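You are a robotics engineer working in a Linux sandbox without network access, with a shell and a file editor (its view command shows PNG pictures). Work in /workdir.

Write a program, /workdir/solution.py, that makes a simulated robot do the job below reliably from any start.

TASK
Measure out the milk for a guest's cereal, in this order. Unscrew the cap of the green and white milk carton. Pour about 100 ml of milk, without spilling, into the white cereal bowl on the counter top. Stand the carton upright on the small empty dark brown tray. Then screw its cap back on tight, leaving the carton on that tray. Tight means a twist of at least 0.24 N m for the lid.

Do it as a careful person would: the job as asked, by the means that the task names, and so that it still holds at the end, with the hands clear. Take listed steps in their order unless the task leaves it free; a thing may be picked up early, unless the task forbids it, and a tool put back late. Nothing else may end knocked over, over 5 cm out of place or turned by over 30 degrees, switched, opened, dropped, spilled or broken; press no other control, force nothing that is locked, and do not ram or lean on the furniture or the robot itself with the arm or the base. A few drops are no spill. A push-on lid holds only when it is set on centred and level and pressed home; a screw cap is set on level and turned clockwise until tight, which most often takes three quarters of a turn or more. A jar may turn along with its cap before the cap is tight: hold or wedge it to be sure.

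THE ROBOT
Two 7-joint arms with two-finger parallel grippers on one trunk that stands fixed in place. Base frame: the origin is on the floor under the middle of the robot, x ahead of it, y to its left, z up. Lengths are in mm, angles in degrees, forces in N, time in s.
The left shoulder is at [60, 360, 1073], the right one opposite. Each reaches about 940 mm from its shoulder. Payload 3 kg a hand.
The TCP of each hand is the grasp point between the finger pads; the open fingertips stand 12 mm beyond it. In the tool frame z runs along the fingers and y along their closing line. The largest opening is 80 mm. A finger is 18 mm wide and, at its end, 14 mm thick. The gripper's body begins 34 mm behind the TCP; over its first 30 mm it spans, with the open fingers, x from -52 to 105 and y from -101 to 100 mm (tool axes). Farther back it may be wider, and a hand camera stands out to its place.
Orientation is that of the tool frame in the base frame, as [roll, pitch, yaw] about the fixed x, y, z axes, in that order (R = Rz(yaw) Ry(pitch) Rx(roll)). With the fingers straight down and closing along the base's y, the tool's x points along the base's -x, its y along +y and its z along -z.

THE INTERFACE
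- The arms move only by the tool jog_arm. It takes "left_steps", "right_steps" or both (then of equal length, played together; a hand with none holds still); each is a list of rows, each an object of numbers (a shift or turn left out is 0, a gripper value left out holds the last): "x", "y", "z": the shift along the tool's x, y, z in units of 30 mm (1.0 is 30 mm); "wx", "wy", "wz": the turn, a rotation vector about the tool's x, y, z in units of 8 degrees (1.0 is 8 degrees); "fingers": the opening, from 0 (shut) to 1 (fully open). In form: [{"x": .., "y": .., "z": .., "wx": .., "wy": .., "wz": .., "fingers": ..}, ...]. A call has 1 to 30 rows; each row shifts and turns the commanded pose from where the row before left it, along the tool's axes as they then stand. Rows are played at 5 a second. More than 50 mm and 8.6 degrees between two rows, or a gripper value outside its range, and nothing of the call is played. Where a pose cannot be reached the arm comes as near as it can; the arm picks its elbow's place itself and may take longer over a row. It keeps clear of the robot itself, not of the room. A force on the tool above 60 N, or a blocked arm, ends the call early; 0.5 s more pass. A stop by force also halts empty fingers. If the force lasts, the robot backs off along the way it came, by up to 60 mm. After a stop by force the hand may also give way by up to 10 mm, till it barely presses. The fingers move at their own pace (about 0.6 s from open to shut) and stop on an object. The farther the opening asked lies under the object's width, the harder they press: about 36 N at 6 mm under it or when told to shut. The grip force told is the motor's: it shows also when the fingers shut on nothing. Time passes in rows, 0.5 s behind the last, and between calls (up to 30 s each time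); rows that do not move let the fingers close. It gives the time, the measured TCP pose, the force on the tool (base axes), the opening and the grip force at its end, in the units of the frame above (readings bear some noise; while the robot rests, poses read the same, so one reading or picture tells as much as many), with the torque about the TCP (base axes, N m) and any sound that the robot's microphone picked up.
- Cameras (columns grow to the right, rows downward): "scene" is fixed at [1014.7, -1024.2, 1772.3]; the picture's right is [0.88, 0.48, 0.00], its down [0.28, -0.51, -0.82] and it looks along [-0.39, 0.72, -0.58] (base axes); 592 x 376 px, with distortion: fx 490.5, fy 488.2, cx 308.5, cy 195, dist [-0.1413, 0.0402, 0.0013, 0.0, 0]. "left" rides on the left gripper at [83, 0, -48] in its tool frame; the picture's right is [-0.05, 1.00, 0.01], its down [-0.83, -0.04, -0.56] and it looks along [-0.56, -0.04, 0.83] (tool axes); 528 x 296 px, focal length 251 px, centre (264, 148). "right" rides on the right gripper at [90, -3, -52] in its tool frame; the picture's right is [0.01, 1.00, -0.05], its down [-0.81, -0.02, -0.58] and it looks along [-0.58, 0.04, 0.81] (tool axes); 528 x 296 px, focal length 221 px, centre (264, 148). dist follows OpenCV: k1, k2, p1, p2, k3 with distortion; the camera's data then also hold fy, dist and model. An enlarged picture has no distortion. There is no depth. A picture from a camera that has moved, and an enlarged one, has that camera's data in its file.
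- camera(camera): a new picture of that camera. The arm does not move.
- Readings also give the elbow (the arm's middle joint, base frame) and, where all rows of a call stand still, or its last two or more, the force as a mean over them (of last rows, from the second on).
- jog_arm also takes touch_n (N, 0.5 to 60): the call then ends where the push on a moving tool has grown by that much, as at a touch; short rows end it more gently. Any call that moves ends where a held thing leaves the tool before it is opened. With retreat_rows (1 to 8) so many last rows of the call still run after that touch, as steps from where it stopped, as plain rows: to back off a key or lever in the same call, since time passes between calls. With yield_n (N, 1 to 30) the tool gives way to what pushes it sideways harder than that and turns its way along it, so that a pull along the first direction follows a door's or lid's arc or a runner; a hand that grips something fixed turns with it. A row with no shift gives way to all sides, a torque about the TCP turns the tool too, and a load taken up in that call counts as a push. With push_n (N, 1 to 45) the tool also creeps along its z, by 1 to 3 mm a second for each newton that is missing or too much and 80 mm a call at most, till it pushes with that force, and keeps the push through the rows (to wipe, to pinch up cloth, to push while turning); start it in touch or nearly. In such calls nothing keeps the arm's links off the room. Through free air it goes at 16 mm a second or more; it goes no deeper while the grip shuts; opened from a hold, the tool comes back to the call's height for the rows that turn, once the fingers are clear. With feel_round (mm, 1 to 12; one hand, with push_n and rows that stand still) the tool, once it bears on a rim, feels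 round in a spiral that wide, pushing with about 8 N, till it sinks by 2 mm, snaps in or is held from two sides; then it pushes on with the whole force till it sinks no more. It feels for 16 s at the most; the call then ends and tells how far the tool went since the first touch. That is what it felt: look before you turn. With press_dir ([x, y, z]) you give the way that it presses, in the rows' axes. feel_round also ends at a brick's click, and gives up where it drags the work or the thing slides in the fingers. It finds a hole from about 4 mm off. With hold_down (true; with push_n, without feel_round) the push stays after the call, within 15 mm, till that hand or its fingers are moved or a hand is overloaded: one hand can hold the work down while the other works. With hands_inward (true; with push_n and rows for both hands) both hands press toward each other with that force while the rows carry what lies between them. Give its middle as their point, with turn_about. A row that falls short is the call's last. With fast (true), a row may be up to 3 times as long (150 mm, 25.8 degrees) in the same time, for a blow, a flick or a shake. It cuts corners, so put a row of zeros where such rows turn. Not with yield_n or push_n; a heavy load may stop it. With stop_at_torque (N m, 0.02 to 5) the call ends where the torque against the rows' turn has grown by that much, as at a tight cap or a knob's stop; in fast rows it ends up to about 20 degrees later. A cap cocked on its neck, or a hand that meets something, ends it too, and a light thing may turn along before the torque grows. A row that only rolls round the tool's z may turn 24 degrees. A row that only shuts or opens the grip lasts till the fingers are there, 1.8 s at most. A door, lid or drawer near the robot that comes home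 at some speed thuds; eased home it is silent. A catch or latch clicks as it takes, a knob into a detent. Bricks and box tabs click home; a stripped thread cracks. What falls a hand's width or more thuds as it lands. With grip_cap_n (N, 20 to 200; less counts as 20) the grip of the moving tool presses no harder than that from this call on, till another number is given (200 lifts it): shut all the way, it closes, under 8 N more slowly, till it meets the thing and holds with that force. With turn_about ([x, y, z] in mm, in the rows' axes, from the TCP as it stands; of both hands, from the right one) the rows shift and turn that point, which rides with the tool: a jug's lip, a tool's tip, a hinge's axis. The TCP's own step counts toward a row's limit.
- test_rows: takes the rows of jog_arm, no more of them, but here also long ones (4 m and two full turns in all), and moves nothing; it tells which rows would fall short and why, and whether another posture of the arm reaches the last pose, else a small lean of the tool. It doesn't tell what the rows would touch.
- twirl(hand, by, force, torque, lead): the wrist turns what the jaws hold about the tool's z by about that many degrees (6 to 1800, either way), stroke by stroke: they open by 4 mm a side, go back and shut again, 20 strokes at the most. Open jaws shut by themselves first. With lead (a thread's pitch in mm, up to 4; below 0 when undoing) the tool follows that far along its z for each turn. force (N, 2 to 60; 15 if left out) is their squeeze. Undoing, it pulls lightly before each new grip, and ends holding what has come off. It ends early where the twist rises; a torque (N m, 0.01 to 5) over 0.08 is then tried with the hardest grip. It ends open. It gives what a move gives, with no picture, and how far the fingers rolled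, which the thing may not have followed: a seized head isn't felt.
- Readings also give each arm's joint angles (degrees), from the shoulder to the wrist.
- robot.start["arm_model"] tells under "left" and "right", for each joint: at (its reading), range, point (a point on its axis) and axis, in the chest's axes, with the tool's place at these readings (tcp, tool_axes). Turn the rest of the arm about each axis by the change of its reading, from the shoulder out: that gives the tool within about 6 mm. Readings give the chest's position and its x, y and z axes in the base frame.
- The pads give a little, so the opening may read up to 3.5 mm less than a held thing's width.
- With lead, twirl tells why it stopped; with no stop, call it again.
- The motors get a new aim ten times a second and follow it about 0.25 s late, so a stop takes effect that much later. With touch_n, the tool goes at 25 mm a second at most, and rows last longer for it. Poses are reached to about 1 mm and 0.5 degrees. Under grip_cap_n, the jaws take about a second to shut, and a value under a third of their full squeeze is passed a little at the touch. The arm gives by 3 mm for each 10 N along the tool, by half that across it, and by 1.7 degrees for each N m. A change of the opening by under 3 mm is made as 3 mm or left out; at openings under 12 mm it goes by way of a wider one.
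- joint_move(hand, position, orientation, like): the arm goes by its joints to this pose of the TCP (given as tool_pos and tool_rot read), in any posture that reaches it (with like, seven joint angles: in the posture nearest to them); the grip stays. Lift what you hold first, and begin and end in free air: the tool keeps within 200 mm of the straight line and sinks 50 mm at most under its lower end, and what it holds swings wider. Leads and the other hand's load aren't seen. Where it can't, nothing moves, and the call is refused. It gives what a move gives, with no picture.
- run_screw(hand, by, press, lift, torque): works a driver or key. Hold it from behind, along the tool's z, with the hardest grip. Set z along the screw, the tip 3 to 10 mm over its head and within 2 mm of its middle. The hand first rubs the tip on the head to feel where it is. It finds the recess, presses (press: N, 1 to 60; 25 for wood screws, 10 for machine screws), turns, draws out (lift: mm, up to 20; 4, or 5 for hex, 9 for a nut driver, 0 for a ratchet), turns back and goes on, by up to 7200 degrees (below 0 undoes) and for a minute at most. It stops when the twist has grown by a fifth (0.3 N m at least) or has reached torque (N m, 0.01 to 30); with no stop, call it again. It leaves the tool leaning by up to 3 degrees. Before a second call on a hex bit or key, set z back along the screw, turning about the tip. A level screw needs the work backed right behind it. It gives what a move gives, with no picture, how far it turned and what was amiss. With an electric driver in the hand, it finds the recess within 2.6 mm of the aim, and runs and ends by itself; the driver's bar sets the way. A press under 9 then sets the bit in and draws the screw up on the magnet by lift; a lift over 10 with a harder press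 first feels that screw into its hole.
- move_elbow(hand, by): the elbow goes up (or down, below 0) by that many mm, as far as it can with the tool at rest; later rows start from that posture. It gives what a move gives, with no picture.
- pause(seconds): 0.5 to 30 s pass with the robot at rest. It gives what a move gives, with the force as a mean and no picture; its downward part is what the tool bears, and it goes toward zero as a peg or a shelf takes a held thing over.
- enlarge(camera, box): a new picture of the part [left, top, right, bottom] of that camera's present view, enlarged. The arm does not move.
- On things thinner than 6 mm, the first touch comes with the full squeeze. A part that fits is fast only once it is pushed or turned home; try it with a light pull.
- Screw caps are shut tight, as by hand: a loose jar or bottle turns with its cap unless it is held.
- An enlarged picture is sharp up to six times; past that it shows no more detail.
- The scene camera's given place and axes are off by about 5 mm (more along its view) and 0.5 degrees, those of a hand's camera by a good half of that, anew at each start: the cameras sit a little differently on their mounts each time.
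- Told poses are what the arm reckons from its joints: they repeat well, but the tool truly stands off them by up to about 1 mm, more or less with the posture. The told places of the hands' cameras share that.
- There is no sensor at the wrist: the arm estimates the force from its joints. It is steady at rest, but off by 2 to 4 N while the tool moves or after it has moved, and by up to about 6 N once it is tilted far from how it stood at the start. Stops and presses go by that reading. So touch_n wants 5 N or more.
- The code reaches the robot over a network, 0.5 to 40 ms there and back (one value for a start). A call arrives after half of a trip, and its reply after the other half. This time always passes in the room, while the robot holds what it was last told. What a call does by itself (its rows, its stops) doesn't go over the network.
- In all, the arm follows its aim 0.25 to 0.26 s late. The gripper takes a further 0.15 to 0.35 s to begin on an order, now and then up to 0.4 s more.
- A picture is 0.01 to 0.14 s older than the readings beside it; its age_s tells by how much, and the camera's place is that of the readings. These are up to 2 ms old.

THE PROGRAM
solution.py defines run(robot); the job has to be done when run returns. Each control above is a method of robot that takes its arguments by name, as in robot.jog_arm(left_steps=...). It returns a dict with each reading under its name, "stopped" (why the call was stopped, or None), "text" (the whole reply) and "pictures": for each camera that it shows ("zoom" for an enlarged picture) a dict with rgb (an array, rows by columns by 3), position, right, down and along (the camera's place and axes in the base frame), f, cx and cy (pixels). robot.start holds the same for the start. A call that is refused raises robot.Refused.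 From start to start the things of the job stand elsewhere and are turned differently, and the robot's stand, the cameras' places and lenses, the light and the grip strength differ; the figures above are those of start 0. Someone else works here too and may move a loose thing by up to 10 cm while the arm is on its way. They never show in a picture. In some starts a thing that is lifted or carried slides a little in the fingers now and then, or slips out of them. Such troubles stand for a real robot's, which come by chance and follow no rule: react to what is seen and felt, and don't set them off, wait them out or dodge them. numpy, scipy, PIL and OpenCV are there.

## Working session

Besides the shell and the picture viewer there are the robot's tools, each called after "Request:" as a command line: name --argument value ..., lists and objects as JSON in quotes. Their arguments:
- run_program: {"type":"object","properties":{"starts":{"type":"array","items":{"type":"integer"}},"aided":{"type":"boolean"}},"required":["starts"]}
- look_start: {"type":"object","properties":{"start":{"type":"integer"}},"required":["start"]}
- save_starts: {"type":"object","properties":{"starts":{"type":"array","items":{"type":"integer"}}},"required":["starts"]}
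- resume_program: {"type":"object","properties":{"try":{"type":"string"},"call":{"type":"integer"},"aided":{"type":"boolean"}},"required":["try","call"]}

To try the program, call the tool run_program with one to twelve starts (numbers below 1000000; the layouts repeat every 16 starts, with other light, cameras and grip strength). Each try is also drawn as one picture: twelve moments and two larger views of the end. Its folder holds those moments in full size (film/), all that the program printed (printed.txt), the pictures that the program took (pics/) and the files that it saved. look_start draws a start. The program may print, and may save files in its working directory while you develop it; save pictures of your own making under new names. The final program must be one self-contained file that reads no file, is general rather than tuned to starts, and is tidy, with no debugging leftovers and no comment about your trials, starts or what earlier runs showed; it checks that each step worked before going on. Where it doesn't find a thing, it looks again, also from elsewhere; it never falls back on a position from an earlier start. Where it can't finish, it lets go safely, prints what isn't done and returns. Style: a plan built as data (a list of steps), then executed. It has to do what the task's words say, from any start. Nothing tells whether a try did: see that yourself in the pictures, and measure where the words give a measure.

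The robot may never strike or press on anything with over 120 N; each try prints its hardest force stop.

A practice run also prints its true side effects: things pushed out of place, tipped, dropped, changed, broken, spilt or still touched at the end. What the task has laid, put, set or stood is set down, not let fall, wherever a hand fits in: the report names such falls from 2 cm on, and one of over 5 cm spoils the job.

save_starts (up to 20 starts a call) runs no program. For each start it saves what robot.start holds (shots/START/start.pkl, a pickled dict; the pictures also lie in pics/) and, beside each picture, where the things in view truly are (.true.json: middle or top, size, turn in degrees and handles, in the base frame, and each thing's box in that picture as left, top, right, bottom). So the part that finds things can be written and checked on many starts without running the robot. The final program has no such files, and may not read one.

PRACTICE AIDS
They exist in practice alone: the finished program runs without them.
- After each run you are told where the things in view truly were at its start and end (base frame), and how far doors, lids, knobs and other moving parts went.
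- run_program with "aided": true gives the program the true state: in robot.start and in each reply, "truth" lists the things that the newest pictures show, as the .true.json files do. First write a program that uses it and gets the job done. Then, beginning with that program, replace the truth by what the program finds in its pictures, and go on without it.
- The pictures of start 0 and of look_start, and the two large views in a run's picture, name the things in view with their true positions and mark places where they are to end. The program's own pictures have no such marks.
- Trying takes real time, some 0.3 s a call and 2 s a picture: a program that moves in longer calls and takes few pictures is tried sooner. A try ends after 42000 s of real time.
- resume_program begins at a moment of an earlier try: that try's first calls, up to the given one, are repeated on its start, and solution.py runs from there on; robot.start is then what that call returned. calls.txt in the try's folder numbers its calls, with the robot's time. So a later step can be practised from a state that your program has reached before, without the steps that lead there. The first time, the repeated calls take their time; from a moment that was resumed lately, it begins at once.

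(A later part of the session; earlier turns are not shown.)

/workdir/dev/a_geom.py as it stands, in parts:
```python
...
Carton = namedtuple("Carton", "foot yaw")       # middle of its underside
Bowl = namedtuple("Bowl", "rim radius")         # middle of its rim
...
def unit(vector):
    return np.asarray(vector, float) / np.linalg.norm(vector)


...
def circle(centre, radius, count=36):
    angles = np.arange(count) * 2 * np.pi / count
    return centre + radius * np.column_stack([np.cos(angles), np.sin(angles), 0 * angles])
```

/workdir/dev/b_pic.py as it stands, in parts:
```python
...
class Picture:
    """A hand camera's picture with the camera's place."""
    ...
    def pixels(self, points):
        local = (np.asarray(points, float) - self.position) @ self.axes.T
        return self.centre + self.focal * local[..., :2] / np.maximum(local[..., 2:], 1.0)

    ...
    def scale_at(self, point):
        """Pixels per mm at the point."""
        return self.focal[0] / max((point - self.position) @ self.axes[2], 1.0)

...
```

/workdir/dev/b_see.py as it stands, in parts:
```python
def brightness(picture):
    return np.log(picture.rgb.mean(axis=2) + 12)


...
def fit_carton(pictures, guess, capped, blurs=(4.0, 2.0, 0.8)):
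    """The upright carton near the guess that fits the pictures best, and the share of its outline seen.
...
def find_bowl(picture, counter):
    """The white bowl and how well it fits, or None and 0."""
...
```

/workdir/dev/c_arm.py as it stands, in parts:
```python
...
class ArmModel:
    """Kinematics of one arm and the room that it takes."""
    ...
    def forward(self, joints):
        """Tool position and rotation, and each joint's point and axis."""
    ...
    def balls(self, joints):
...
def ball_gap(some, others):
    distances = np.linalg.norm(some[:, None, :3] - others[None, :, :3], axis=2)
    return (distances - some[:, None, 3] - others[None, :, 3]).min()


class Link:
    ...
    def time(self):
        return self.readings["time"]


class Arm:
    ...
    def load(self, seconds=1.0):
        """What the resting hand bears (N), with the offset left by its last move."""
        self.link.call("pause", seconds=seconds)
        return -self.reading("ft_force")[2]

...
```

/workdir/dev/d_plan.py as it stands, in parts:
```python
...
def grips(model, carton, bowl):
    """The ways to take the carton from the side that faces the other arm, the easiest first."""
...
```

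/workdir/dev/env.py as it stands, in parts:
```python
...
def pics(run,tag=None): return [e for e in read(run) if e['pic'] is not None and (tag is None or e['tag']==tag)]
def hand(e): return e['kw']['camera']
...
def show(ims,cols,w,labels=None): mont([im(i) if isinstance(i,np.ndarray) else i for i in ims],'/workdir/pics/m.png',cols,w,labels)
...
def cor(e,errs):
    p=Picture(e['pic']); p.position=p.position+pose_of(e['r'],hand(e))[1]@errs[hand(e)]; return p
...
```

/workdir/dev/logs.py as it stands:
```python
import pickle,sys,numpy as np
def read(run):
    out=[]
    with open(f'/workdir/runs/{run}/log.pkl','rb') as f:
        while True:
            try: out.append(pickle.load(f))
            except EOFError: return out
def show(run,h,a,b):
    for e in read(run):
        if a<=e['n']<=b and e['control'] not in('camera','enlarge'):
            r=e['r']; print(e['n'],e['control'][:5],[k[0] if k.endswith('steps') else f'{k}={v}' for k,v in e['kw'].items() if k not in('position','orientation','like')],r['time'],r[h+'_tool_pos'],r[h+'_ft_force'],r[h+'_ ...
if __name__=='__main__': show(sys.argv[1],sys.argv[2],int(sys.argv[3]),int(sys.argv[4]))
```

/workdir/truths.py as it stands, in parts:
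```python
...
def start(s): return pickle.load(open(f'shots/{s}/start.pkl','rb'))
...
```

View /workdir/pics/m.png

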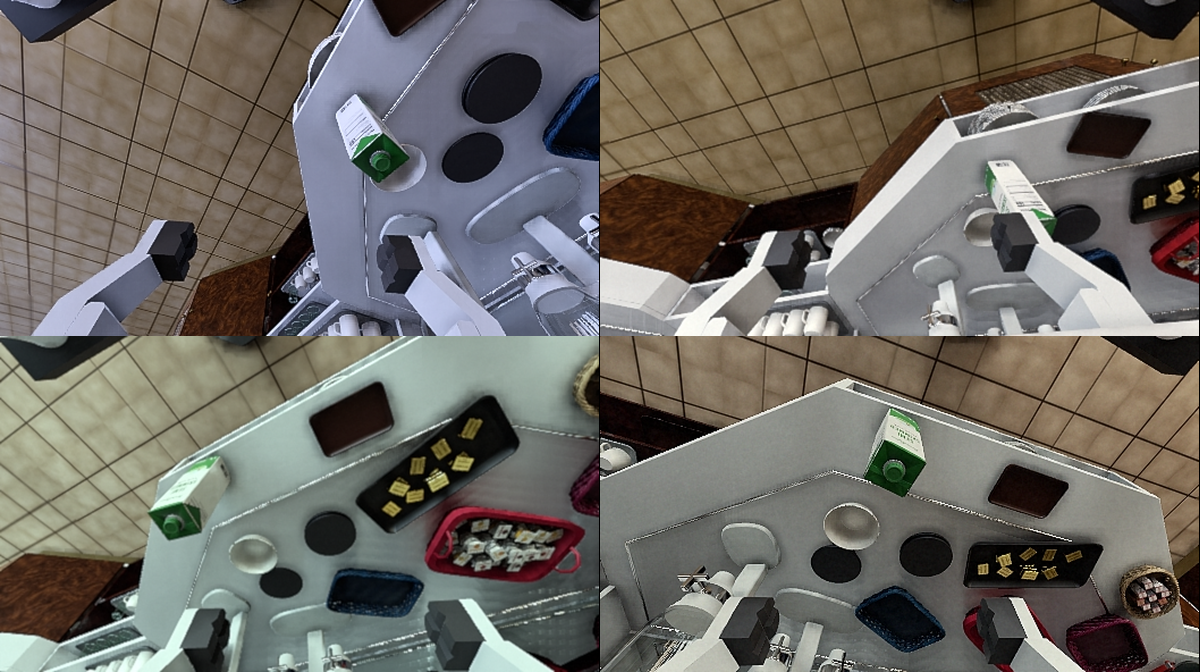

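```bash
cd /workdir/dev; python3 logs.py 008_start4 right 19 69 | grep -v "'l'" | cut -c1-150; python3 logs.py 008_start4 left 46 52 | cut -c1-200;  python3 logs.py 008_start4 left 74 78 | cut -c1-250; cat > /tmp/a.py <<'E'
exec(open('/workdir/dev/env.py').read())
ims=[];lab=[]
for r in ('008_start4','008_start7','008_start13'):
    for t in ('unscrew_cap','screw_cap_on'):
        for e in pics(r,t)[:2]: ims.append(np.array(e['pic']['rgb'])); lab.append(r+t)
show(ims,4,380,lab)
E
python3 /tmp/a.py
```

```text
20 jog_a ['r', 'grip_cap_n=20.0'] 22.6 [560.5, -89.0, 994.9] [-0.1, 3.3, 0.1] 66.6 18.8 
21 jog_a ['r'] 23.4 [560.4, -89.1, 998.8] [1.5, 3.5, -9.4] 66.6 18.6 
22 pause ['seconds=0.5'] 24.4 [561.2, -89.8, 999.6] [1.6, 4.9, -9.5] 66.6 18.3 
23 pause ['seconds=1.0'] 25.9 [561.2, -89.8, 999.6] [1.6, 4.7, -9.7] 66.6 18.8 
24 jog_a ['r'] 27.3 [561.3, -89.8, 999.5] [0.0, 5.3, -2.9] 79.6 0.1 
25 pause ['seconds=1.0'] 28.8 [561.2, -89.9, 999.3] [0.2, 5.3, -2.9] 79.6 0.0 
26 jog_a ['r'] 29.6 [560.0, -89.3, 996.1] [-1.1, 4.3, -2.3] 79.6 0.1 
27 jog_a ['r', 'grip_cap_n=20.0'] 31.7 [560.3, -88.6, 996.2] [0.1, 5.4, -1.9] 66.6 18.4 
28 jog_a ['r'] 32.4 [560.1, -88.3, 1000.6] [-0.8, 3.0, -8.8] 66.6 18.2 
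29 pause ['seconds=0.5'] 33.4 [560.2, -88.1, 1001.0] [-0.8, 3.1, -8.8] 66.6 18.6 
30 pause ['seconds=1.0'] 35.0 [560.2, -88.1, 1001.0] [-0.8, 3.1, -8.7] 66.6 19.3 
31 jog_a ['r'] 36.5 [560.2, -88.1, 1000.9] [-1.8, 4.4, -1.8] 79.6 0.0 
32 pause ['seconds=1.0'] 38.0 [560.2, -88.1, 1000.7] [-1.7, 4.5, -1.8] 79.6 0.0 
33 jog_a ['r'] 38.8 [560.2, -88.5, 997.0] [-1.1, 2.6, -0.5] 79.6 0.1 
34 jog_a ['r', 'grip_cap_n=20.0'] 41.6 [560.2, -88.3, 997.1] [-2.6, 3.2, -0.4] 66.6 18.7 
35 jog_a ['r'] 42.4 [559.8, -88.8, 1003.2] [-1.9, 2.8, -8.5] 66.6 18.6 
36 pause ['seconds=0.5'] 43.4 [560.3, -88.9, 1004.1] [-1.5, 2.6, -9.3] 66.6 18.7 
37 pause ['seconds=1.0'] 44.9 [560.3, -88.9, 1004.1] [-1.5, 2.6, -9.1] 66.6 18.6 
38 jog_a ['r'] 46.8 [560.3, -88.9, 1004.1] [-0.4, 2.4, -3.1] 79.6 0.1 
39 pause ['seconds=1.0'] 48.3 [560.3, -88.9, 1004.1] [-0.4, 2.5, -3.1] 79.6 0.1 
40 jog_a ['r'] 49.1 [560.2, -88.8, 996.2] [-2.8, 3.1, 0.1] 79.6 0.0 
41 jog_a ['r', 'grip_cap_n=20.0'] 51.2 [560.2, -88.8, 996.3] [-2.5, 3.1, 0.2] 66.6 18.8 
50 twirl ['hand=left', 'by=-1080', 'force=30.0', 'lead=-3.0'] 95.5 [559.5, -88.7, 996.1] [-1.3, 4.6, -2.1] 66.6 18.3 it has come off its thread and is
55 jog_a ['r'] 104.6 [559.8, -88.7, 1024.2] [-1.2, 3.7, -11.3] 66.6 18.3 
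56 jog_a ['r'] 107.4 [464.1, -281.7, 1024.6] [-0.8, 5.1, -7.4] 66.4 18.0 
57 jog_a ['r'] 109.2 [504.3, -276.2, 1015.3] [-0.8, 2.9, -5.0] 66.6 18.2 
59 jog_a ['r'] 111.0 [464.9, -280.9, 1024.1] [1.0, 3.2, -6.7] 66.4 17.6 
62 jog_a ['r'] 120.5 [603.6, 57.1, 1024.4] [-1.7, 1.8, -9.0] 66.4 18.1 
63 pause ['seconds=0.5'] 121.5 [603.7, 57.1, 1024.2] [-2.8, 1.6, -9.2] 66.4 17.8 
64 jog_a ['r', 'touch_n=5'] 124.1 [604.2, 57.2, 1012.5] [-2.5, 1.1, -6.3] 66.4 17.7 stopped in row 10 (right hand): the force on the tool changed by a
65 pause ['seconds=0.5'] 125.1 [604.2, 57.2, 1012.5] [-2.6, 1.2, -6.3] 66.4 18.1 
66 jog_a ['r', 'touch_n=5'] 126.3 [604.0, 57.3, 1012.5] [-2.2, 2.0, -5.0] 66.4 17.9 stopped in row 3 (right hand): the force on the tool changed by as
67 pause ['seconds=0.5'] 127.3 [604.1, 57.3, 1012.5] [-2.2, 2.0, -5.6] 66.4 17.5 
68 jog_a ['r'] 128.2 [604.2, 57.3, 1012.8] [-3.1, 1.5, -0.6] 80.0 0.0 
69 jog_a ['r', 'grip_cap_n=20.0'] 130.2 [603.9, 57.7, 1012.8] [-3.2, 2.7, -1.1] 66.3 18.3 
46 jog_a ['l'] 60.1 [566.7, -92.0, 1151.4] [0.6, -1.1, -1.1] 43.9 0.1 
48 jog_a ['l'] 61.7 [567.7, -92.6, 1124.6] [1.3, -1.3, -0.1] 43.9 0.0 
49 jog_a ['l', 'touch_n=9'] 63.2 [567.2, -92.8, 1107.3] [0.4, -0.4, -0.4] 43.9 0.1 
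50 twirl ['hand=left', 'by=-1080', 'force=30.0', 'lead=-3.0'] 95.5 [568.2, -91.7, 1116.5] [0.7, -1.7, -1.1] 26.4 26.9 it has come off its thread and is still held fingers rolled: -420.0 strokes: 3
51 jog_a ['l'] 97.0 [567.9, -93.0, 1151.4] [0.3, -1.0, -0.1] 26.3 38.9 
52 jog_a ['l'] 98.0 [533.5, -63.2, 1201.0] [1.6, 0.8, -0.2] 26.3 38.0 
75 jog_a ['l'] 140.2 [611.0, 58.9, 1125.7] [0.4, -1.0, 0.2] 25.9 37.3 
76 jog_a ['l', 'push_n=8'] 142.8 [610.6, 58.9, 1121.3] [-1.8, -0.2, 7.4] 26.0 37.4 
77 twirl ['hand=left', 'by=900', 'force=30.0', 'lead=3.0', 'torque=0.45'] 169.7 [609.7, 56.6, 1117.9] [0.7, -2.0, 0.1] 40.6 0.0 the twist at the wrist rose to the torque asked for fingers rolled: 282.0 strokes: 4
78 jog_a ['l'] 170.9 [610.1, 58.3, 1157.7] [0.5, -1.2, -0.7] 40.6 0.0 
```

View /workdir/pics/m.png

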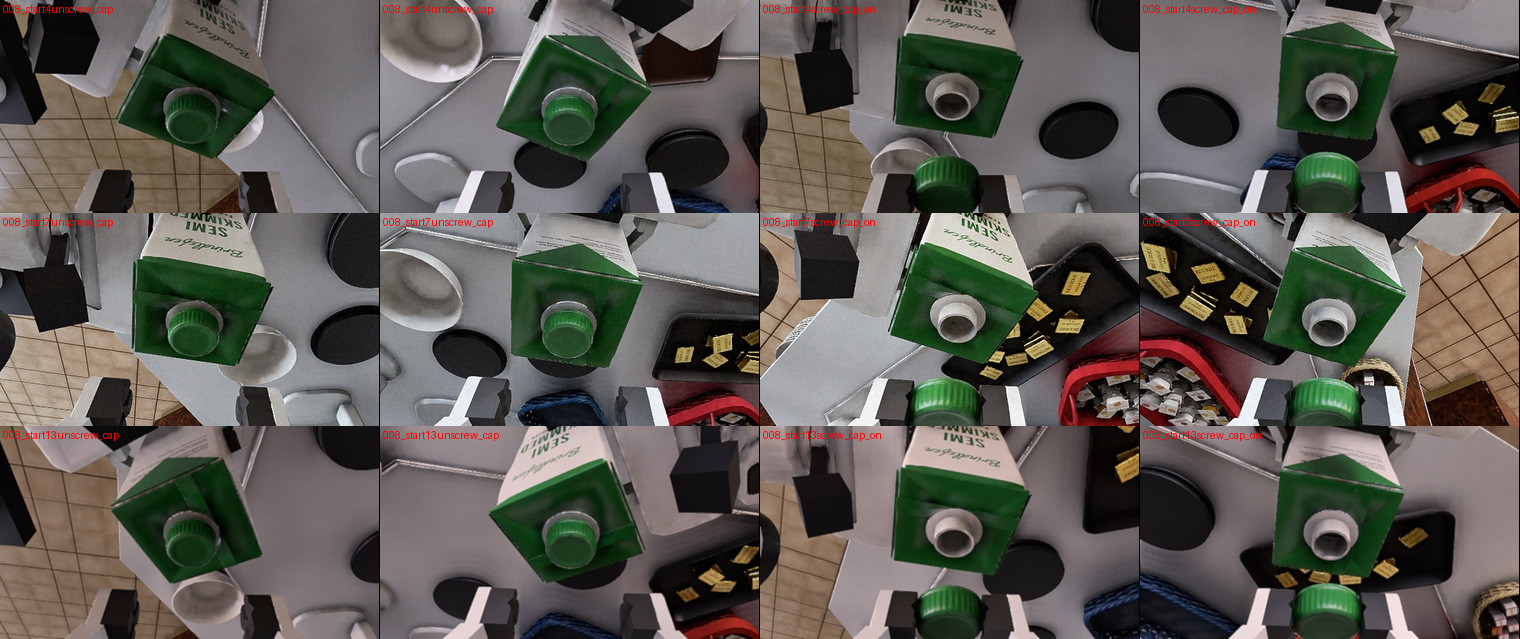

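```bash
cd /workdir
cat > /tmp/a.py <<'E'
exec(open('/workdir/dev/env.py').read())
for s in (10,4,7,9,13):
    r=f'008_start{s}'; L=read(r); st=pickle.load(open(f'shots/{s}/start.pkl','rb')); S=pickle.load(open(f'runs/{r}/state_survey.pkl','rb'))
    mr,ml=ArmModel(st,'right'),ArmModel(st,'left')
    e=[e for e in L if e['tag']=='take_carton'][0]
    ql,qr=np.array(e['r']['left_joint angles']),np.array(e['r']['right_joint angles'])
    g=grips(mr,Carton(*S['carton']),Bowl(*S['bowl']))[0]
    ts=np.linspace(0,1,7); a,b=mr.forward(qr)[0],mr.forward(g.posture)[0]
    print(s,np.array([ball_gap(ml.balls(ql),mr.balls(qr+(g.posture-qr)*t)) for t in ts]),np.array([np.linalg.norm(np.cross(mr.forward(qr+(g.posture-qr)*t)[0]-a,unit(b-a))) for t in ts]),np.array([mr.forward(qr+(g.posture-qr)*t)[0][2]-b[2] for t in ts]))
    for e in pics(r,'take_carton'):
        c,m=fit_carton([cor(e,S['lens'])],Carton(*S['carton']),True); print('   ',hand(e),c.foot,round(c.yaw),round(m,2))
E
python3 /tmp/a.py
```

```text
10 [252.4 262.4 227.1 195.4 166.8 130.4 117.5] [  0.   71.  122.6 147.6 138.7  90.2   0. ] [107.4  60.2  13.8 -18.2 -28.7 -19.2   0. ]
4 [236.8 227.7 203.1 168.  134.2 140.8 194.4] [ 0.  37.7 64.5 76.3 70.3 45.3  0. ] [122.6  85.   60.6  45.8  35.1  22.    0. ]
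    right [567.3 -92.6 872. ] 154 1.0
    right [567.7 -91.7 872. ] 154 1.0
    left [569.4 -91.4 872. ] 154 1.0
    left [569.3 -91.4 872. ] 154 1.0
7 [247.  251.5 256.5 250.  241.5 270.1 283.2] [  0.   53.2  96.7 116.9 106.9  66.7   0. ] [108.3  91.9  93.2  99.8  95.1  64.2   0. ]
    right [ 576.5 -149.7  886.1] -6 1.0
    right [ 576.1 -149.7  886.1] -6 1.0
    left [ 580.  -151.9  886.1] -6 1.0
    left [ 579.9 -152.1  886.1] -6 1.0
9 [245.4 256.4 260.4 251.4 231.3 232.  268.5] [  0.   64.5 113.2 136.  126.4  80.9   0. ] [120.1 103.8 101.2 101.9  92.5  60.8   0. ]
    right [716.9 -86.9 880.7] 87 1.0
    right [714.6 -86.8 880.7] 87 1.0
    left [714.  -80.8 880.7] 85 1.0
    left [714.  -80.8 880.7] 85 1.0
13 [254.7 233.2 189.5 154.3 116.4  94.1 111.5] [ 0.  35.6 59.8 69.7 63.5 40.3  0. ] [116.1  69.4  35.5  14.2   3.4   0.1   0. ]
    right [ 573.5 -123.5  880.1] 119 0.98
    right [ 574.5 -124.7  880.1] 120 1.0
    left [ 573.1 -125.8  880.1] 119 1.0
    left [ 573.  -126.   880.1] 119 0.96
```

```bash
cd /workdir; cat > /tmp/a.py <<'E'
exec(open('/workdir/dev/env.py').read())
def load(n):
    d=pickle.load(open(f'runs/004_start0/{n}.pkl','rb'))
    return Picture([v for v in d.values() if isinstance(v,dict) and 'rgb' in v][0])
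P=[load(f'z{t}') for t in range(66,86,2)]
bowl,m=find_bowl(P[3],884); print(bowl,m,P[0].scale_at(bowl.rim))
def fine(p):
    s=p.scale_at(bowl.rim); b=brightness(p); return cv2.GaussianBlur(b,(0,0),0.8*s)-cv2.GaussianBlur(b,(0,0),2.4*s)
mask=np.zeros(P[0].rgb.shape[:2],np.uint8); cv2.fillConvexPoly(mask,P[0].pixels(circle(bowl.rim,.85*bowl.radius)).astype(np.int32),1); mask=mask>0
for t,a,b in zip(range(68,99,2),P,P[1:]):
    d=np.abs(fine(b)-fine(a))[mask]; print(t,np.round(np.percentile(d,[50,90,97,99.5])*100,1))
# noise in other starts: same view twice
for s in (4,7,9,13):
    E=[e for e in pics(f'008_start{s}','take_carton') if hand(e)=='left']; a,b=[Picture(e['pic']) for e in E[:2]]
    f=lambda p: cv2.GaussianBlur(brightness(p),(0,0),1.3)-cv2.GaussianBlur(brightness(p),(0,0),3.9)
    d=np.abs(f(a)-f(b)); print(s,np.round(np.percentile(d,[25,50,70])*100,2))
E
python3 /tmp/a.py
```

```text
Bowl(rim=array([ 772.9, -272.4,  940. ]), radius=np.float64(66.39707040175574)) 0.4883553494936366 1.1876261701041693
68 [0.5 1.3 1.9 2.9]
70 [0.5 1.4 2.1 3.2]
72 [0.5 1.2 1.7 2.3]
74 [0.5 1.3 1.9 2.9]
76 [0.5 1.2 1.7 2.5]
78 [0.5 1.2 1.6 2.3]
80 [ 4.5 14.5 21.2 29.2]
82 [ 6.8 22.6 33.6 47. ]
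84 [ 5.3 22.6 34.5 47.3]
4 [0.4 1.  3.4]
7 [0.3 0.8 1.5]
9 [0.3 0.7 1.5]
13 [0.2 0.4 1.2]
```

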